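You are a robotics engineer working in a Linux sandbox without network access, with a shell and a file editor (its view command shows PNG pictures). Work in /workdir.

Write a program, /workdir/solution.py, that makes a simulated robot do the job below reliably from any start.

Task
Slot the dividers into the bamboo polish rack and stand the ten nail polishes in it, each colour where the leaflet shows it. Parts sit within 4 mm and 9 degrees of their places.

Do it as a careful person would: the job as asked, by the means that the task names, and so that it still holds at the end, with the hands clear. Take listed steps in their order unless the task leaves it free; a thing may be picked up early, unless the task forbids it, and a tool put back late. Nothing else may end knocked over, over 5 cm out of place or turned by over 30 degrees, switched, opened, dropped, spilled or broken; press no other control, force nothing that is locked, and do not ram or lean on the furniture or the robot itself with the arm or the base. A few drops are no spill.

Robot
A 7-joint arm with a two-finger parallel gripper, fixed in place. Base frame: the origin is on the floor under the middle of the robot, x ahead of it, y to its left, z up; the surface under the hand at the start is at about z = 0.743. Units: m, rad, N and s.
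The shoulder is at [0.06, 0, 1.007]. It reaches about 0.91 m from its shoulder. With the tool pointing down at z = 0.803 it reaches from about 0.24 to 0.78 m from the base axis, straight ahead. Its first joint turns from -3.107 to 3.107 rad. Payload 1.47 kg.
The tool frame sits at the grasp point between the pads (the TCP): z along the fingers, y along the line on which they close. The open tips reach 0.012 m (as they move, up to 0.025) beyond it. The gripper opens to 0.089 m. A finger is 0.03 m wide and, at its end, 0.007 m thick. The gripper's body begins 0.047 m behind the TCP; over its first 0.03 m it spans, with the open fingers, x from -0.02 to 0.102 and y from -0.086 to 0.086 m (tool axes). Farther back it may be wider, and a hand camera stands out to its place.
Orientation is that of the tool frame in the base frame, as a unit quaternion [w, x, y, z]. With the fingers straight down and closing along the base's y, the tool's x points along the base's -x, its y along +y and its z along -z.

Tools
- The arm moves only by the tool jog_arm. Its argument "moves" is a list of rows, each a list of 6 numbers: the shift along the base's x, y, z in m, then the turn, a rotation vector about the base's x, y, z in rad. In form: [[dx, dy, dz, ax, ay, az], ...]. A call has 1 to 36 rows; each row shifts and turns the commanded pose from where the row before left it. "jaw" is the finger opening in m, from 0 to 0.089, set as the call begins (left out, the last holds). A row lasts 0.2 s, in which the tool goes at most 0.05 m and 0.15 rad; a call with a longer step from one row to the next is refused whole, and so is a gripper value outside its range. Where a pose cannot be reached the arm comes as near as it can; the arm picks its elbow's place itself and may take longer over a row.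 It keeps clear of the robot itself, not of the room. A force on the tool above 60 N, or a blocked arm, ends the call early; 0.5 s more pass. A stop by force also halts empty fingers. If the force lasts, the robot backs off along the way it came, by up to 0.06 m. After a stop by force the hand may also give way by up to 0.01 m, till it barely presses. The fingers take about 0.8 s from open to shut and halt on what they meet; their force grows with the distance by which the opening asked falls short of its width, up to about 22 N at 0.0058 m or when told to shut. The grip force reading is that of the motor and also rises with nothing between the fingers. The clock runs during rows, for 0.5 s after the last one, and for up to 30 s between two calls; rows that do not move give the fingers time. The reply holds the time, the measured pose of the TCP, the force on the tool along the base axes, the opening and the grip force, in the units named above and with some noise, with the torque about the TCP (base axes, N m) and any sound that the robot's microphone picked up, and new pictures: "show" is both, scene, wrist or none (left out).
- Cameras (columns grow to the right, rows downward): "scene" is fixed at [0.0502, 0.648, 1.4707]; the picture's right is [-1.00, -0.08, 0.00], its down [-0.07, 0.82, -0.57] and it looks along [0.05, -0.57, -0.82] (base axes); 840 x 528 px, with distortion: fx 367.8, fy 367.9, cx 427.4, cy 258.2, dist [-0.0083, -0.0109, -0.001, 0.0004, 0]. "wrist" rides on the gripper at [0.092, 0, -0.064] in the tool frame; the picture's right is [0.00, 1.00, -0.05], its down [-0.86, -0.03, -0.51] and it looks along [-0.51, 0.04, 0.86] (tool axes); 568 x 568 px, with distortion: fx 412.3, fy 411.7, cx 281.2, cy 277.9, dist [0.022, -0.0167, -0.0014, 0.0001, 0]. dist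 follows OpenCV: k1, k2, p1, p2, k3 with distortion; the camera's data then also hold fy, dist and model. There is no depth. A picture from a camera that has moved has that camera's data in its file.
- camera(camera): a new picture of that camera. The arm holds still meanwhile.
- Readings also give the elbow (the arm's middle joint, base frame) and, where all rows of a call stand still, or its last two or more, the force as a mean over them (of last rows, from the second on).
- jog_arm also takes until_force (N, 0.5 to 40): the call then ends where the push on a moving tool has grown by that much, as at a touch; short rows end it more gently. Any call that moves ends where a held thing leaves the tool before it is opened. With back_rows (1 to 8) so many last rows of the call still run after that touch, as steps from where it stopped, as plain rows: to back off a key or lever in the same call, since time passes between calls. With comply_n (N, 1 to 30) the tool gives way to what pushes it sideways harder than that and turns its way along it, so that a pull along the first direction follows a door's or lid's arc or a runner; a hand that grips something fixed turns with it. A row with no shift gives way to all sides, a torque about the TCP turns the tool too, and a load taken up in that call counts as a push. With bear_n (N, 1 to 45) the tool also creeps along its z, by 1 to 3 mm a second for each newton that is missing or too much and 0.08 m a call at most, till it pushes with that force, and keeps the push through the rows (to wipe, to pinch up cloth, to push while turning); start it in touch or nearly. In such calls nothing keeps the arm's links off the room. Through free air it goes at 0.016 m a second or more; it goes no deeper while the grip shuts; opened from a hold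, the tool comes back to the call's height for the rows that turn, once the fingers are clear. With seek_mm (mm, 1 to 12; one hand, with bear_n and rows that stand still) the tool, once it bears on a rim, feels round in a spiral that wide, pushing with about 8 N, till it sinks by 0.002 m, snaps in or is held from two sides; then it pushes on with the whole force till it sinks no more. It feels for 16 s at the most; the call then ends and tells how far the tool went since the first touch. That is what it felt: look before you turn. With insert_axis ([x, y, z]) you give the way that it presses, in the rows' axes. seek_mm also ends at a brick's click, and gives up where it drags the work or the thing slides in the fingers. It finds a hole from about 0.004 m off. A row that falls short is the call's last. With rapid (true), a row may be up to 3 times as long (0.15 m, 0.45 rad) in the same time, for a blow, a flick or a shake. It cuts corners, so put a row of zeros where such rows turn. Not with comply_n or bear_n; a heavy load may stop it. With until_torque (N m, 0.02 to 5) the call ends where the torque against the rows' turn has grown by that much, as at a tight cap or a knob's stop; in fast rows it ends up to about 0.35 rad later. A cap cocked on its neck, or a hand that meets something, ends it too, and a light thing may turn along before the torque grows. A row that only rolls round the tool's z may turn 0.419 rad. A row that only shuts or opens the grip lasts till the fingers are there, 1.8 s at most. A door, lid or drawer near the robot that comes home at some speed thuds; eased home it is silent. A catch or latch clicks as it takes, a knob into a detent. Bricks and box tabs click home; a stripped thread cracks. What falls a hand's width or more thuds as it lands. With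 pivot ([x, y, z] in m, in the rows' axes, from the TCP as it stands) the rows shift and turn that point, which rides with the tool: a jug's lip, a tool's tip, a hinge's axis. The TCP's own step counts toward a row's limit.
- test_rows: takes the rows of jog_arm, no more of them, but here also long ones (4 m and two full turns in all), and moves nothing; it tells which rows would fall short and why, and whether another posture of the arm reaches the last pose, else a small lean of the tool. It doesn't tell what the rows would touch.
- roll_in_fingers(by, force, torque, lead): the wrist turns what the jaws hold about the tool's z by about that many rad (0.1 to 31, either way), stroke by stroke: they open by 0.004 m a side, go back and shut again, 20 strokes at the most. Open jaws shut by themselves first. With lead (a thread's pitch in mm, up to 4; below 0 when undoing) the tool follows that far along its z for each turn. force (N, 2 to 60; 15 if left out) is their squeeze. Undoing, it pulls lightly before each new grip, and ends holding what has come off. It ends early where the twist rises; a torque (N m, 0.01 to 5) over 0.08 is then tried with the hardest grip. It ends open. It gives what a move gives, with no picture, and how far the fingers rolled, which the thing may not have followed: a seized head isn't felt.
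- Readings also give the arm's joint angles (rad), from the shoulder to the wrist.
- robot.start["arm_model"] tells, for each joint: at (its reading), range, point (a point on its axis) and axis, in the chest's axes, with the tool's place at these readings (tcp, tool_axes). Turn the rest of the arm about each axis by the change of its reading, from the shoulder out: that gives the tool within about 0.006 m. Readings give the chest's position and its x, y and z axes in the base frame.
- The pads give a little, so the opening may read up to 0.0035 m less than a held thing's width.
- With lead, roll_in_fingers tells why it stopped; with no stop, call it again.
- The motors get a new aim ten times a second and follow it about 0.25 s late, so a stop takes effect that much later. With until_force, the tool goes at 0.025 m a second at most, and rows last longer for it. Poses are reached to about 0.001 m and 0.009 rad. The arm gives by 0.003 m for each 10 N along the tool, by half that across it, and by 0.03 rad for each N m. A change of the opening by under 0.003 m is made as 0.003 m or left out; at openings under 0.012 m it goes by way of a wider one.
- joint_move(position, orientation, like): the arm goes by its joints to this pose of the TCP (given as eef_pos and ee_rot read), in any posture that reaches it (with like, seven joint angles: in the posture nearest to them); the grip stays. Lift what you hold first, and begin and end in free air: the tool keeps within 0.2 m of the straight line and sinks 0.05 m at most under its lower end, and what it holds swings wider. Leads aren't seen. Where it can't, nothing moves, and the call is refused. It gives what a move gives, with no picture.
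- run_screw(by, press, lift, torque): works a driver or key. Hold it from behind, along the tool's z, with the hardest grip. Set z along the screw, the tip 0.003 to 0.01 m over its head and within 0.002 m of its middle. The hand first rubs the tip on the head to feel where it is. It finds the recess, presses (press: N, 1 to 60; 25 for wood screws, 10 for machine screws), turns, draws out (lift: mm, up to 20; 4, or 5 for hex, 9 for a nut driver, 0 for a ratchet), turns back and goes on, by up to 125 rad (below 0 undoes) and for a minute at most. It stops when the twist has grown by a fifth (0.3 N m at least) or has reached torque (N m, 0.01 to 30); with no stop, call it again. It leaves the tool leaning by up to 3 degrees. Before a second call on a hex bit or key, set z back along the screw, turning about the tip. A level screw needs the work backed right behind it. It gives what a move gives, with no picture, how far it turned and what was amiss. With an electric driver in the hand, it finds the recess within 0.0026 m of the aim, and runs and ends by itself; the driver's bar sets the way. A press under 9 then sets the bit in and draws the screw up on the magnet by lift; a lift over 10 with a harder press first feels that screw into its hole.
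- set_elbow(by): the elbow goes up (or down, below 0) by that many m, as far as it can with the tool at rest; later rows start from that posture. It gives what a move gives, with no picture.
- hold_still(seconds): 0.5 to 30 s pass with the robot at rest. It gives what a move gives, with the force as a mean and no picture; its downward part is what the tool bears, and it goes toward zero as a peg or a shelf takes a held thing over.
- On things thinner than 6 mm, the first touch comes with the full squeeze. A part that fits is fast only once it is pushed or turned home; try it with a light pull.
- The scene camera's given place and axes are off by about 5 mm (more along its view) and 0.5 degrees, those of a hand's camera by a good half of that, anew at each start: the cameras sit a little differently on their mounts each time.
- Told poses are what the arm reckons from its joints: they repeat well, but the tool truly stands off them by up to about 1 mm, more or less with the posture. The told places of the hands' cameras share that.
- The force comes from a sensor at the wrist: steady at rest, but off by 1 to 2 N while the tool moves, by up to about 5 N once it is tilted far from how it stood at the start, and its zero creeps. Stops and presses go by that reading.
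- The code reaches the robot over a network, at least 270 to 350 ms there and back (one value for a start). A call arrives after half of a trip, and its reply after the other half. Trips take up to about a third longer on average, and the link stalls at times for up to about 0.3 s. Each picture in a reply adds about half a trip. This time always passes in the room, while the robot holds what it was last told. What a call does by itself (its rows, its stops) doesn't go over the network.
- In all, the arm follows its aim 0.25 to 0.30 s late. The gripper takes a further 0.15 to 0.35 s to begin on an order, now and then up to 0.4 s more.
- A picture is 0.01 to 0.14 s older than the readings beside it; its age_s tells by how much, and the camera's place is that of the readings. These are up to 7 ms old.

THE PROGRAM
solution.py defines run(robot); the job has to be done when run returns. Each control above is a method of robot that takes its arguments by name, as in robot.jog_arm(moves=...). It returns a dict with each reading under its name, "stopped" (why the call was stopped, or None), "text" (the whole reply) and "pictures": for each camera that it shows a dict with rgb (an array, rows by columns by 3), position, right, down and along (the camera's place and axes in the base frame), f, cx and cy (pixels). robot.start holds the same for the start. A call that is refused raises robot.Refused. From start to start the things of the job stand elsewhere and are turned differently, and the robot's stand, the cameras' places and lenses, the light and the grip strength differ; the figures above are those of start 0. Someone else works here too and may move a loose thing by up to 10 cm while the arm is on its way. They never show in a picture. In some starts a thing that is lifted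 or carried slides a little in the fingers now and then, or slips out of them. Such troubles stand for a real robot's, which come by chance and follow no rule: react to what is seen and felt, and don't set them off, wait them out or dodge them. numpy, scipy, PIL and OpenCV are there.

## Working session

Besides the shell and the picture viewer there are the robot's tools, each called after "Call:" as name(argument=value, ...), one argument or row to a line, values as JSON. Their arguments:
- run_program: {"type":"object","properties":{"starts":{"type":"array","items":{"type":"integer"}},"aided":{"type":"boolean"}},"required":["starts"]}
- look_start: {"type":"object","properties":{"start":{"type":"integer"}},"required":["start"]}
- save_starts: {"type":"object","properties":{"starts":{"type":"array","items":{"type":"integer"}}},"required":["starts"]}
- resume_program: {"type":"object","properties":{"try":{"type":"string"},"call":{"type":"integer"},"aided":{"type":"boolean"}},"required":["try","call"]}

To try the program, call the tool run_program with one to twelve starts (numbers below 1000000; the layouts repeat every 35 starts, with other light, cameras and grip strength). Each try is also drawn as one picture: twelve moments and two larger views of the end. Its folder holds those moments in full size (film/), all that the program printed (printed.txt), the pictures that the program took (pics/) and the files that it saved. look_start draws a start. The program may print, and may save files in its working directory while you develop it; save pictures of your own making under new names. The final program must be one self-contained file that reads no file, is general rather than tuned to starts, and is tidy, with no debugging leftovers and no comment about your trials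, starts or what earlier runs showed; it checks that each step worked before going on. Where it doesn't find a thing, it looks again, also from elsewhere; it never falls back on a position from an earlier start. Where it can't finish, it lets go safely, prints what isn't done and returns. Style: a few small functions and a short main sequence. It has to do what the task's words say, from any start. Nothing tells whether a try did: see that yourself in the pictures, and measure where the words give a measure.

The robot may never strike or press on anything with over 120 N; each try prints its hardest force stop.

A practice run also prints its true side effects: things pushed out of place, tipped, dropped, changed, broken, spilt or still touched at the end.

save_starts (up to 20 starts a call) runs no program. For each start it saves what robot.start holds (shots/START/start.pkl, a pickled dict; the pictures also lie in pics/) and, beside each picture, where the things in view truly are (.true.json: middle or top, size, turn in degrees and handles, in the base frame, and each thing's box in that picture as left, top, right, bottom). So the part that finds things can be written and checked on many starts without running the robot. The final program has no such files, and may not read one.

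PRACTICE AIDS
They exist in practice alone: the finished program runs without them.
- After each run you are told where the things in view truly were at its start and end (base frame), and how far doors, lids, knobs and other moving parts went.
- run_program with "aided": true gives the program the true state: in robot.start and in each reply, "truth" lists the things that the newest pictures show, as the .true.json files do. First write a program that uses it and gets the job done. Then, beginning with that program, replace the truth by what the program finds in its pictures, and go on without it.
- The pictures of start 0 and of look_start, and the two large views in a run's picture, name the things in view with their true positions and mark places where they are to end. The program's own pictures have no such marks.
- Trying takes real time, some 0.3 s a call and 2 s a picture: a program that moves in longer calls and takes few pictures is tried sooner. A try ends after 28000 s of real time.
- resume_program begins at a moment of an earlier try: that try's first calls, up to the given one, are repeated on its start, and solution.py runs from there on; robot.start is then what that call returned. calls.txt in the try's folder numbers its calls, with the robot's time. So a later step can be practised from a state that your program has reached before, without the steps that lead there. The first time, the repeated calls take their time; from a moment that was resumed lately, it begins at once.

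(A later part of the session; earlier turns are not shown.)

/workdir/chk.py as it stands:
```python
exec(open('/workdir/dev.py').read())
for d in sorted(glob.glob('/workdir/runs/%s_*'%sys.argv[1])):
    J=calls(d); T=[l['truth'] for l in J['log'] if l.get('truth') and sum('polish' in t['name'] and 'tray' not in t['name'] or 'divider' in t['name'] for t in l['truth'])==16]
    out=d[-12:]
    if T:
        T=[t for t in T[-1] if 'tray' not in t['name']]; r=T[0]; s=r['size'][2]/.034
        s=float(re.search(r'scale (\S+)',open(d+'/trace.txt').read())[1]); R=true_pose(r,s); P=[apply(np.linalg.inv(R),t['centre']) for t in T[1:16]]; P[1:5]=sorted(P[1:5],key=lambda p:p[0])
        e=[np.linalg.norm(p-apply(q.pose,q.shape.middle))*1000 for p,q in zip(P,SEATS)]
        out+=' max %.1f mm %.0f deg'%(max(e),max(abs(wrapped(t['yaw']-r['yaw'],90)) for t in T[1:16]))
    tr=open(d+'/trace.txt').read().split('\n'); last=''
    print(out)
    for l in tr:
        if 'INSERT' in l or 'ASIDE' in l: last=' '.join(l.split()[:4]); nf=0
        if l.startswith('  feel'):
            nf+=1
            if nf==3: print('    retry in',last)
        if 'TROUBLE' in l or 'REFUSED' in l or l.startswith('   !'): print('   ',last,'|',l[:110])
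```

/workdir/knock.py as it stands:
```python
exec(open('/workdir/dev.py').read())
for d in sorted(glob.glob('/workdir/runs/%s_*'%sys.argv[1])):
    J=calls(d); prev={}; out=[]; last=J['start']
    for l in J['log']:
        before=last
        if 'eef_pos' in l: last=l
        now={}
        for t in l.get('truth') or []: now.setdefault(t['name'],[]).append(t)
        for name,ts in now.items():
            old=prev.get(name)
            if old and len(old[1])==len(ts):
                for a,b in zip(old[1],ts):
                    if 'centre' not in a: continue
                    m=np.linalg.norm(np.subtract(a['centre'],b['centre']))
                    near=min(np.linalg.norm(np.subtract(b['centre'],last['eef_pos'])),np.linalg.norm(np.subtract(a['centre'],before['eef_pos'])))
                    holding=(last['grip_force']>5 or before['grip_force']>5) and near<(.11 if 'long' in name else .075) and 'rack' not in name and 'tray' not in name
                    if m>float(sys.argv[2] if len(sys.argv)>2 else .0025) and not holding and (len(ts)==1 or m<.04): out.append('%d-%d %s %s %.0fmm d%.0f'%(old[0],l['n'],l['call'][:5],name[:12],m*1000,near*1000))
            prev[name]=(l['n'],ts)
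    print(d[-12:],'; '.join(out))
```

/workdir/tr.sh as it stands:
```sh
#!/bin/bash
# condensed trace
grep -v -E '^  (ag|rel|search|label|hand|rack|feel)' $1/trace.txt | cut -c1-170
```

Call:
run_program(
  starts=[323,358,393,428,463,498],
  aided=true,
)

```text
start 323: the program ran to its end; ended at 821 s after 475 calls; force stops 0; side effects: none; picture: runs/022_start323/film.png
truly, at the start (base frame, m): bamboo polish rack middle [0.644, -0.229, 0.757], turned -87.0 degrees; long divider middle [0.695, -0.51, 0.762], turned 74.0 degrees; short divider middle [0.63, 0.086, 0.762], turned 100.0 degrees; short divider middle [0.68, 0.096, 0.762], turned 100.0 degrees; short divider middle [0.65, -0.025, 0.762], turned 100.0 degrees; short divider middle [0.7, -0.015, 0.762], turned 100.0 degrees; black nail polish middle [0.581, 0.041, 0.795], turned 168.0 degrees; pink nail polish middle [0.509, -0.543, 0.795], turned -21.0 degrees; purple nail polish middle [0.589, -0.592, 0.795], turned -27.0 degrees; red nail polish middle [0.527, -0.086, 0.795], turned 77.0 degrees; green nail polish middle [0.483, 0.005, 0.795], turned -120.0 degrees; teal nail polish middle [0.562, -0.416, 0.795], turned -100.0 degrees; yellow nail polish middle [0.533, -0.488, 0.795], turned 124.0 degrees; blue nail polish middle [0.582, -0.052, 0.795], turned -56.0 degrees; orange nail polish middle [0.493, 0.065, 0.795], turned 135.0 degrees; white nail polish middle [0.745, -0.461, 0.795], turned -126.0 degrees
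truly, at the end (base frame, m): bamboo polish rack middle [0.644, -0.229, 0.757], turned -87.0 degrees; long divider middle [0.645, -0.229, 0.768], turned 93.0 degrees; short divider middle [0.645, -0.248, 0.768], turned -177.0 degrees; short divider middle [0.642, -0.173, 0.768], turned -177.0 degrees; short divider middle [0.648, -0.285, 0.768], turned -177.0 degrees; short divider middle [0.644, -0.211, 0.768], turned -177.0 degrees; black nail polish middle [0.659, -0.153, 0.79], turned 93.0 degrees; pink nail polish middle [0.662, -0.192, 0.79], turned 2.0 degrees; purple nail polish middle [0.664, -0.229, 0.79], turned -87.0 degrees; red nail polish middle [0.666, -0.266, 0.79], turned 92.0 degrees; green nail polish middle [0.668, -0.303, 0.79], turned -177.0 degrees; teal nail polish middle [0.623, -0.156, 0.79], turned -86.0 degrees; yellow nail polish middle [0.624, -0.192, 0.79], turned -178.0 degrees; blue nail polish middle [0.627, -0.231, 0.79], turned -177.0 degrees; orange nail polish middle [0.628, -0.268, 0.79], turned 93.0 degrees; white nail polish middle [0.63, -0.304, 0.79], turned -86.0 degrees
The dividers and the polishes sit in the rack as the leaflet shows.

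start 358: the program ran to its end; ended at 929 s after 537 calls; force stops 0; side effects: none; picture: runs/022_start358/film.png
truly, at the start (base frame, m): bamboo polish rack middle [0.644, -0.229, 0.757], turned -87.0 degrees; long divider middle [0.695, -0.51, 0.762], turned 74.0 degrees; short divider middle [0.63, 0.086, 0.762], turned 100.0 degrees; short divider middle [0.68, 0.096, 0.762], turned 100.0 degrees; short divider middle [0.65, -0.025, 0.762], turned 100.0 degrees; short divider middle [0.7, -0.015, 0.762], turned 100.0 degrees; black nail polish middle [0.581, 0.041, 0.795], turned 168.0 degrees; pink nail polish middle [0.509, -0.543, 0.795], turned -21.0 degrees; purple nail polish middle [0.589, -0.592, 0.795], turned -27.0 degrees; red nail polish middle [0.527, -0.086, 0.795], turned 77.0 degrees; green nail polish middle [0.483, 0.005, 0.795], turned -120.0 degrees; teal nail polish middle [0.562, -0.416, 0.795], turned -100.0 degrees; yellow nail polish middle [0.533, -0.488, 0.795], turned 124.0 degrees; blue nail polish middle [0.582, -0.052, 0.795], turned -56.0 degrees; orange nail polish middle [0.493, 0.065, 0.795], turned 135.0 degrees; white nail polish middle [0.745, -0.461, 0.795], turned -126.0 degrees
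truly, at the end (base frame, m): bamboo polish rack middle [0.644, -0.229, 0.757], turned -87.0 degrees; long divider middle [0.645, -0.23, 0.768], turned 93.0 degrees; short divider middle [0.646, -0.248, 0.768], turned -177.0 degrees; short divider middle [0.642, -0.173, 0.768], turned -177.0 degrees; short divider middle [0.648, -0.286, 0.768], turned -177.0 degrees; short divider middle [0.643, -0.211, 0.768], turned -177.0 degrees; black nail polish middle [0.66, -0.154, 0.79], turned 93.0 degrees; pink nail polish middle [0.662, -0.191, 0.79], turned 2.0 degrees; purple nail polish middle [0.663, -0.229, 0.79], turned -86.0 degrees; red nail polish middle [0.666, -0.265, 0.79], turned 3.0 degrees; green nail polish middle [0.666, -0.303, 0.79], turned -177.0 degrees; teal nail polish middle [0.623, -0.156, 0.79], turned -87.0 degrees; yellow nail polish middle [0.624, -0.193, 0.79], turned -177.0 degrees; blue nail polish middle [0.626, -0.231, 0.79], turned -176.0 degrees; orange nail polish middle [0.628, -0.268, 0.79], turned 95.0 degrees; white nail polish middle [0.63, -0.305, 0.79], turned -88.0 degrees
The dividers and the polishes sit in the rack as the leaflet shows.

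start 393: the program ran to its end; ended at 851 s after 477 calls; force stops 0; side effects: none; picture: runs/022_start393/film.png
truly, at the start (base frame, m): bamboo polish rack middle [0.644, -0.229, 0.757], turned -87.0 degrees; long divider middle [0.695, -0.51, 0.762], turned 74.0 degrees; short divider middle [0.63, 0.086, 0.762], turned 100.0 degrees; short divider middle [0.68, 0.096, 0.762], turned 100.0 degrees; short divider middle [0.65, -0.025, 0.762], turned 100.0 degrees; short divider middle [0.7, -0.015, 0.762], turned 100.0 degrees; black nail polish middle [0.581, 0.041, 0.795], turned 168.0 degrees; pink nail polish middle [0.509, -0.543, 0.795], turned -21.0 degrees; purple nail polish middle [0.589, -0.592, 0.795], turned -27.0 degrees; red nail polish middle [0.527, -0.086, 0.795], turned 77.0 degrees; green nail polish middle [0.483, 0.005, 0.795], turned -120.0 degrees; teal nail polish middle [0.562, -0.416, 0.795], turned -100.0 degrees; yellow nail polish middle [0.533, -0.488, 0.795], turned 124.0 degrees; blue nail polish middle [0.582, -0.052, 0.795], turned -56.0 degrees; orange nail polish middle [0.493, 0.065, 0.795], turned 135.0 degrees; white nail polish middle [0.745, -0.461, 0.795], turned -126.0 degrees
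truly, at the end (base frame, m): bamboo polish rack middle [0.644, -0.229, 0.757], turned -87.0 degrees; long divider middle [0.645, -0.23, 0.768], turned 93.0 degrees; short divider middle [0.645, -0.249, 0.768], turned -177.0 degrees; short divider middle [0.644, -0.211, 0.768], turned -178.0 degrees; short divider middle [0.647, -0.286, 0.768], turned -177.0 degrees; short divider middle [0.642, -0.174, 0.768], turned -177.0 degrees; black nail polish middle [0.661, -0.155, 0.79], turned 92.0 degrees; pink nail polish middle [0.661, -0.191, 0.79], turned 2.0 degrees; purple nail polish middle [0.663, -0.229, 0.79], turned -87.0 degrees; red nail polish middle [0.665, -0.266, 0.79], turned 3.0 degrees; green nail polish middle [0.667, -0.305, 0.79], turned -177.0 degrees; teal nail polish middle [0.623, -0.155, 0.79], turned -87.0 degrees; yellow nail polish middle [0.624, -0.193, 0.79], turned -177.0 degrees; blue nail polish middle [0.626, -0.232, 0.79], turned -176.0 degrees; orange nail polish middle [0.628, -0.269, 0.79], turned 93.0 degrees; white nail polish middle [0.629, -0.306, 0.79], turned -88.0 degrees
The dividers and the polishes sit in the rack as the leaflet shows.

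start 428: the program ran to its end; ended at 822 s after 474 calls; force stops 0; side effects: none; picture: runs/022_start428/film.png
truly, at the start (base frame, m): bamboo polish rack middle [0.644, -0.229, 0.757], turned -87.0 degrees; long divider middle [0.695, -0.51, 0.762], turned 74.0 degrees; short divider middle [0.63, 0.086, 0.762], turned 100.0 degrees; short divider middle [0.68, 0.096, 0.762], turned 100.0 degrees; short divider middle [0.65, -0.025, 0.762], turned 100.0 degrees; short divider middle [0.7, -0.015, 0.762], turned 100.0 degrees; black nail polish middle [0.581, 0.041, 0.795], turned 168.0 degrees; pink nail polish middle [0.509, -0.543, 0.795], turned -21.0 degrees; purple nail polish middle [0.589, -0.592, 0.795], turned -27.0 degrees; red nail polish middle [0.527, -0.086, 0.795], turned 77.0 degrees; green nail polish middle [0.483, 0.005, 0.795], turned -120.0 degrees; teal nail polish middle [0.562, -0.416, 0.795], turned -100.0 degrees; yellow nail polish middle [0.533, -0.488, 0.795], turned 124.0 degrees; blue nail polish middle [0.582, -0.052, 0.795], turned -56.0 degrees; orange nail polish middle [0.493, 0.065, 0.795], turned 135.0 degrees; white nail polish middle [0.745, -0.461, 0.795], turned -126.0 degrees
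truly, at the end (base frame, m): bamboo polish rack middle [0.644, -0.23, 0.757], turned -87.0 degrees; long divider middle [0.644, -0.23, 0.768], turned 93.0 degrees; short divider middle [0.641, -0.174, 0.768], turned -177.0 degrees; short divider middle [0.643, -0.21, 0.768], turned -177.0 degrees; short divider middle [0.645, -0.248, 0.768], turned -177.0 degrees; short divider middle [0.647, -0.286, 0.768], turned -177.0 degrees; black nail polish middle [0.659, -0.153, 0.79], turned 93.0 degrees; pink nail polish middle [0.661, -0.19, 0.79], turned 3.0 degrees; purple nail polish middle [0.663, -0.228, 0.79], turned -87.0 degrees; red nail polish middle [0.665, -0.266, 0.79], turned 3.0 degrees; green nail polish middle [0.667, -0.303, 0.79], turned -177.0 degrees; teal nail polish middle [0.622, -0.156, 0.79], turned -87.0 degrees; yellow nail polish middle [0.624, -0.193, 0.79], turned -177.0 degrees; blue nail polish middle [0.626, -0.231, 0.79], turned -177.0 degrees; orange nail polish middle [0.627, -0.269, 0.79], turned 93.0 degrees; white nail polish middle [0.629, -0.306, 0.79], turned -86.0 degrees
The dividers and the polishes sit in the rack as the leaflet shows.

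start 463: the program ran to its end; ended at 924 s after 510 calls; force stops 0; side effects: none; picture: runs/022_start463/film.png
truly, at the start (base frame, m): bamboo polish rack middle [0.644, -0.229, 0.757], turned -87.0 degrees; long divider middle [0.695, -0.51, 0.762], turned 74.0 degrees; short divider middle [0.63, 0.086, 0.762], turned 100.0 degrees; short divider middle [0.68, 0.096, 0.762], turned 100.0 degrees; short divider middle [0.65, -0.025, 0.762], turned 100.0 degrees; short divider middle [0.7, -0.015, 0.762], turned 100.0 degrees; black nail polish middle [0.581, 0.041, 0.795], turned 168.0 degrees; pink nail polish middle [0.509, -0.543, 0.795], turned -21.0 degrees; purple nail polish middle [0.589, -0.592, 0.795], turned -27.0 degrees; red nail polish middle [0.527, -0.086, 0.795], turned 77.0 degrees; green nail polish middle [0.483, 0.005, 0.795], turned -120.0 degrees; teal nail polish middle [0.562, -0.416, 0.795], turned -100.0 degrees; yellow nail polish middle [0.533, -0.488, 0.795], turned 124.0 degrees; blue nail polish middle [0.582, -0.052, 0.795], turned -56.0 degrees; orange nail polish middle [0.493, 0.065, 0.795], turned 135.0 degrees; white nail polish middle [0.745, -0.461, 0.795], turned -126.0 degrees
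truly, at the end (base frame, m): bamboo polish rack middle [0.644, -0.229, 0.757], turned -87.0 degrees; long divider middle [0.645, -0.23, 0.768], turned 93.0 degrees; short divider middle [0.646, -0.248, 0.768], turned -177.0 degrees; short divider middle [0.644, -0.211, 0.768], turned -177.0 degrees; short divider middle [0.648, -0.286, 0.768], turned -177.0 degrees; short divider middle [0.641, -0.174, 0.768], turned -177.0 degrees; black nail polish middle [0.66, -0.153, 0.79], turned 92.0 degrees; pink nail polish middle [0.661, -0.191, 0.79], turned 3.0 degrees; purple nail polish middle [0.663, -0.228, 0.79], turned -86.0 degrees; red nail polish middle [0.665, -0.267, 0.79], turned 93.0 degrees; green nail polish middle [0.667, -0.304, 0.79], turned -178.0 degrees; teal nail polish middle [0.623, -0.155, 0.79], turned -87.0 degrees; yellow nail polish middle [0.624, -0.193, 0.79], turned -178.0 degrees; blue nail polish middle [0.626, -0.23, 0.79], turned -177.0 degrees; orange nail polish middle [0.628, -0.268, 0.79], turned 92.0 degrees; white nail polish middle [0.63, -0.306, 0.79], turned -87.0 degrees
The dividers and the polishes sit in the rack as the leaflet shows.

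start 498: the program ran to its end; ended at 837 s after 478 calls; force stops 0; side effects: none; picture: runs/022_start498/film.png
truly, at the start (base frame, m): bamboo polish rack middle [0.644, -0.23, 0.757], turned -87.0 degrees; long divider middle [0.695, -0.51, 0.762], turned 74.0 degrees; short divider middle [0.63, 0.086, 0.762], turned 100.0 degrees; short divider middle [0.68, 0.095, 0.762], turned 100.0 degrees; short divider middle [0.65, -0.025, 0.762], turned 100.0 degrees; short divider middle [0.7, -0.016, 0.762], turned 100.0 degrees; black nail polish middle [0.581, 0.041, 0.795], turned 168.0 degrees; pink nail polish middle [0.509, -0.543, 0.795], turned -21.0 degrees; purple nail polish middle [0.589, -0.592, 0.795], turned -27.0 degrees; red nail polish middle [0.527, -0.086, 0.795], turned 77.0 degrees; green nail polish middle [0.483, 0.005, 0.795], turned -120.0 degrees; teal nail polish middle [0.562, -0.416, 0.795], turned -100.0 degrees; yellow nail polish middle [0.533, -0.489, 0.795], turned 124.0 degrees; blue nail polish middle [0.582, -0.052, 0.795], turned -56.0 degrees; orange nail polish middle [0.493, 0.064, 0.795], turned 135.0 degrees; white nail polish middle [0.744, -0.461, 0.795], turned -126.0 degrees
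truly, at the end (base frame, m): bamboo polish rack middle [0.643, -0.23, 0.757], turned -87.0 degrees; long divider middle [0.644, -0.23, 0.768], turned 93.0 degrees; short divider middle [0.643, -0.212, 0.768], turned -177.0 degrees; short divider middle [0.645, -0.249, 0.768], turned -177.0 degrees; short divider middle [0.646, -0.286, 0.768], turned -177.0 degrees; short divider middle [0.642, -0.174, 0.768], turned -177.0 degrees; black nail polish middle [0.659, -0.154, 0.79], turned 93.0 degrees; pink nail polish middle [0.661, -0.191, 0.79], turned 3.0 degrees; purple nail polish middle [0.663, -0.23, 0.79], turned 2.0 degrees; red nail polish middle [0.664, -0.267, 0.79], turned 3.0 degrees; green nail polish middle [0.666, -0.303, 0.79], turned -178.0 degrees; teal nail polish middle [0.622, -0.158, 0.79], turned -87.0 degrees; yellow nail polish middle [0.624, -0.194, 0.79], turned -178.0 degrees; blue nail polish middle [0.625, -0.231, 0.79], turned -177.0 degrees; orange nail polish middle [0.627, -0.269, 0.79], turned 93.0 degrees; white nail polish middle [0.629, -0.307, 0.79], turned -88.0 degrees
The dividers and the polishes sit in the rack as the leaflet shows.
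```

```bash
cd /workdir && ls && cat build.sh && python3 chk.py 022; python3 knock.py 022
```

```text
build.sh
chk.py
dev.py
knock.py
pics
runs
shots
solution.py
src
src_v1
src_v2
src_v3
src_v4
start0
tmp
tr.sh
#!/bin/bash
cd /workdir
if [ "$1" = final ]; then cat src/[a-y]_*.py > solution.py; elif [ "$1" = drop ]; then cat src/[a-z]_*.py src/zz_drop.py.off > solution.py; else cat src/[a-z]_*.py > solution.py; fi
python3 -c "import solution; print('built', len(open('solution.py').readlines()))"
022_start323 max 2.0 mm 1 deg
022_start358 max 1.9 mm 2 deg
    272 INSERT goal 8 |    ! 283 jog_arm stopped in row 4: the held thing left the tool; the commanded pose is now the measured one {}
    272 INSERT goal 8 | 283 TROUBLE a part slipped out of the fingers
022_start393 max 2.9 mm 1 deg
022_start428 max 1.6 mm 1 deg
022_start463 max 1.7 mm 1 deg
022_start498 max 2.6 mm 1 deg
022_start323 90-91 jog_a pink nail po 25mm d235; 90-91 jog_a purple nail  24mm d208; 90-91 jog_a teal nail po 27mm d151; 90-91 jog_a yellow nail  25mm d189
022_start358 93-94 jog_a pink nail po 23mm d234; 93-94 jog_a purple nail  23mm d207; 93-94 jog_a teal nail po 25mm d149; 93-94 jog_a yellow nail  24mm d189
022_start393 93-94 jog_a pink nail po 29mm d234; 93-94 jog_a purple nail  29mm d207; 93-94 jog_a teal nail po 29mm d151; 93-94 jog_a yellow nail  28mm d189
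022_start428 90-91 jog_a pink nail po 28mm d236; 90-91 jog_a purple nail  28mm d209; 90-91 jog_a teal nail po 28mm d152; 90-91 jog_a yellow nail  28mm d191
022_start463 126-127 jog_a pink nail po 24mm d235; 126-127 jog_a purple nail  24mm d209; 126-127 jog_a teal nail po 27mm d151; 126-127 jog_a yellow nail  25mm d190; 127-128 jog_a pink nail po 4mm d235; 127-128 jog_a purple nail  4mm d209
022_start498 93-94 jog_a pink nail po 30mm d236; 93-94 jog_a purple nail  30mm d209; 93-94 jog_a teal nail po 30mm d153; 93-94 jog_a yellow nail  29mm d191
```

```bash
cd /workdir; wc -l src/*
```

```text
  123 src/a_geometry.py
  100 src/b_models.py
  211 src/c_vision.py
  187 src/d_arm.py
  250 src/e_scene.py
  189 src/f_plan.py
  294 src/g_job.py
   83 src/z_log.py
   17 src/zz_drop.py.off
 1454 total
```

```bash
cd /workdir; ./tr.sh runs/022_start463 | cut -c1-220 | head -60; echo; ./tr.sh runs/022_start358 | cut -c1-220 | head -60
```

```text
24 RACK [ 644.14 -228.98  739.2 ] -87.12 scale 1.023 mount [0.37 2.38 4.35]
33 STOCK
117  stock: LE_ TR TR LO0 SH1 SH2 SH3 SH4 BO14 BO8 BO6 BO13 BO7 BO12 BO11 BO10 BO9 BO5
117 ASIDE draw goal 0 [ 0.69 -0.51] cost 6.99 w 3 lean 32>32 up 1 1
130 STOCK
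179  stock: LE_ TR TR LO0 SH1 SH2 SH3 SH4 BO14 BO13 BO8 BO11 BO6 BO10 BO7 BO12 BO9 BO5
179 INSERT goal 0 [ 0.66 -0.5 ] cost 4.49 w 3 lean 35>35 up 1 1
200 INSERT goal 1 [ 0.7  -0.02] cost 0.75 w 3 lean 10>10 up 1 1
222 INSERT goal 2 [0.68 0.1 ] cost 0.81 w 3 lean 10>10 up 1 1
243 INSERT goal 3 [0.63 0.09] cost 0.8 w 3 lean 10>10 up 1 1
264 INSERT goal 4 [ 0.65 -0.02] cost 0.75 w 3 lean 10>10 up 1 1
285 INSERT goal 8 [ 0.53 -0.09] cost 0.02 w 15 lean 0>0 up 1 1
306 INSERT goal 6 [ 0.48 -0.54] cost 0.18 w 15 lean 0>0 up 1 1
327 INSERT goal 7 [ 0.56 -0.58] cost 1.07 w 15 lean 20>20 up 1 1
348 INSERT goal 9 [0.48 0.01] cost 0.08 w 15 lean 0>0 up 1 1
369 INSERT goal 5 [0.58 0.04] cost 0.09 w 15 lean 0>0 up 1 1
390 INSERT goal 14 [ 0.72 -0.45] cost 0.96 w 15 lean 30>30 up 1 1
412 INSERT goal 13 [0.49 0.06] cost 0.78 w 15 lean 0>0 up 1 1
433 INSERT goal 11 [ 0.51 -0.48] cost 0.02 w 15 lean 0>0 up 1 1
454 INSERT goal 10 [ 0.53 -0.41] cost 0.75 w 15 lean 0>0 up 1 1
475 INSERT goal 12 [ 0.58 -0.05] cost 0.95 w 15 lean 0>0 up 1 1
497 STOCK
509  stock: LE_ LO0@0 SH1@1 SH2@2 SH3@3 SH4@4 BO5@5 BO6@6 BO7@7 BO8@8 BO9@9 BO10@10 BO11@11 BO12@12 BO13@13 BO14@14
cpu 162.77

27 RACK [ 644.47 -229.55  739.49] -87.12 scale 1.024 mount [ 1.56  0.46 -0.2 ]
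36 STOCK
84  stock: LE_ TR TR LO0 SH1 SH2 SH3 SH4 BO14 BO8 BO6 BO11 BO12 BO10 BO13 BO9 BO7 BO5
84 ASIDE draw goal 0 [ 0.7  -0.51] cost 7.01 w 3 lean 32>32 up 1 1
97 STOCK
145  stock: LE_ TR TR LO0 SH1 SH2 SH3 SH4 BO6 BO14 BO11 BO10 BO8 BO7 BO13 BO12 BO9 BO5
145 INSERT goal 0 [ 0.67 -0.5 ] cost 4.78 w 3 lean 35>35 up 1 1
166 INSERT goal 1 [0.68 0.1 ] cost 0.81 w 3 lean 10>10 up 1 1
188 INSERT goal 2 [ 0.7  -0.02] cost 0.75 w 3 lean 10>10 up 1 1
209 INSERT goal 3 [0.63 0.09] cost 0.8 w 3 lean 10>10 up 1 1
230 INSERT goal 4 [ 0.65 -0.02] cost 0.75 w 3 lean 10>10 up 1 1
251 INSERT goal 6 [ 0.49 -0.54] cost 0.18 w 15 lean 10>10 up 1 1
272 INSERT goal 8 [ 0.53 -0.09] cost 0.02 w 15 lean 0>0 up 1 1
   ! 283 jog_arm stopped in row 4: the held thing left the tool; the commanded pose is now the measured one {}
283 TROUBLE a part slipped out of the fingers
284 STOCK
332  stock: LE_ LO0@0 SH1@1 SH2@2 SH3@3 SH4@4 BO6@6 TR TR BO14 BO11 BO10 BO13 BO7 BO8 BO9 BO12 BO5
332 INSERT goal 7 [ 0.57 -0.59] cost 1.16 w 15 lean 30>30 up 1 1
353 INSERT goal 8 [ 0.53 -0.09] cost 0.08 w 15 lean 0>0 up 1 1
374 INSERT goal 9 [0.48 0.  ] cost 0.09 w 15 lean 0>0 up 1 1
395 INSERT goal 5 [0.58 0.04] cost 0.09 w 15 lean 0>0 up 1 1
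416 INSERT goal 14 [ 0.72 -0.45] cost 1.0 w 15 lean 30>30 up 1 1
438 INSERT goal 11 [ 0.51 -0.48] cost 0.02 w 15 lean 0>0 up 1 1
460 INSERT goal 10 [ 0.54 -0.41] cost 0.74 w 15 lean 0>0 up 1 1
481 INSERT goal 13 [0.49 0.06] cost 0.77 w 15 lean 0>0 up 1 1
502 INSERT goal 12 [ 0.58 -0.05] cost 0.94 w 15 lean 0>0 up 1 1
524 STOCK
536  stock: LE_ LO0@0 SH1@1 SH2@2 SH3@3 SH4@4 BO5@5 BO6@6 BO7@7 BO8@8 BO9@9 BO10@10 BO11@11 BO12@12 BO13@13 BO14@14
cpu 133.56
```

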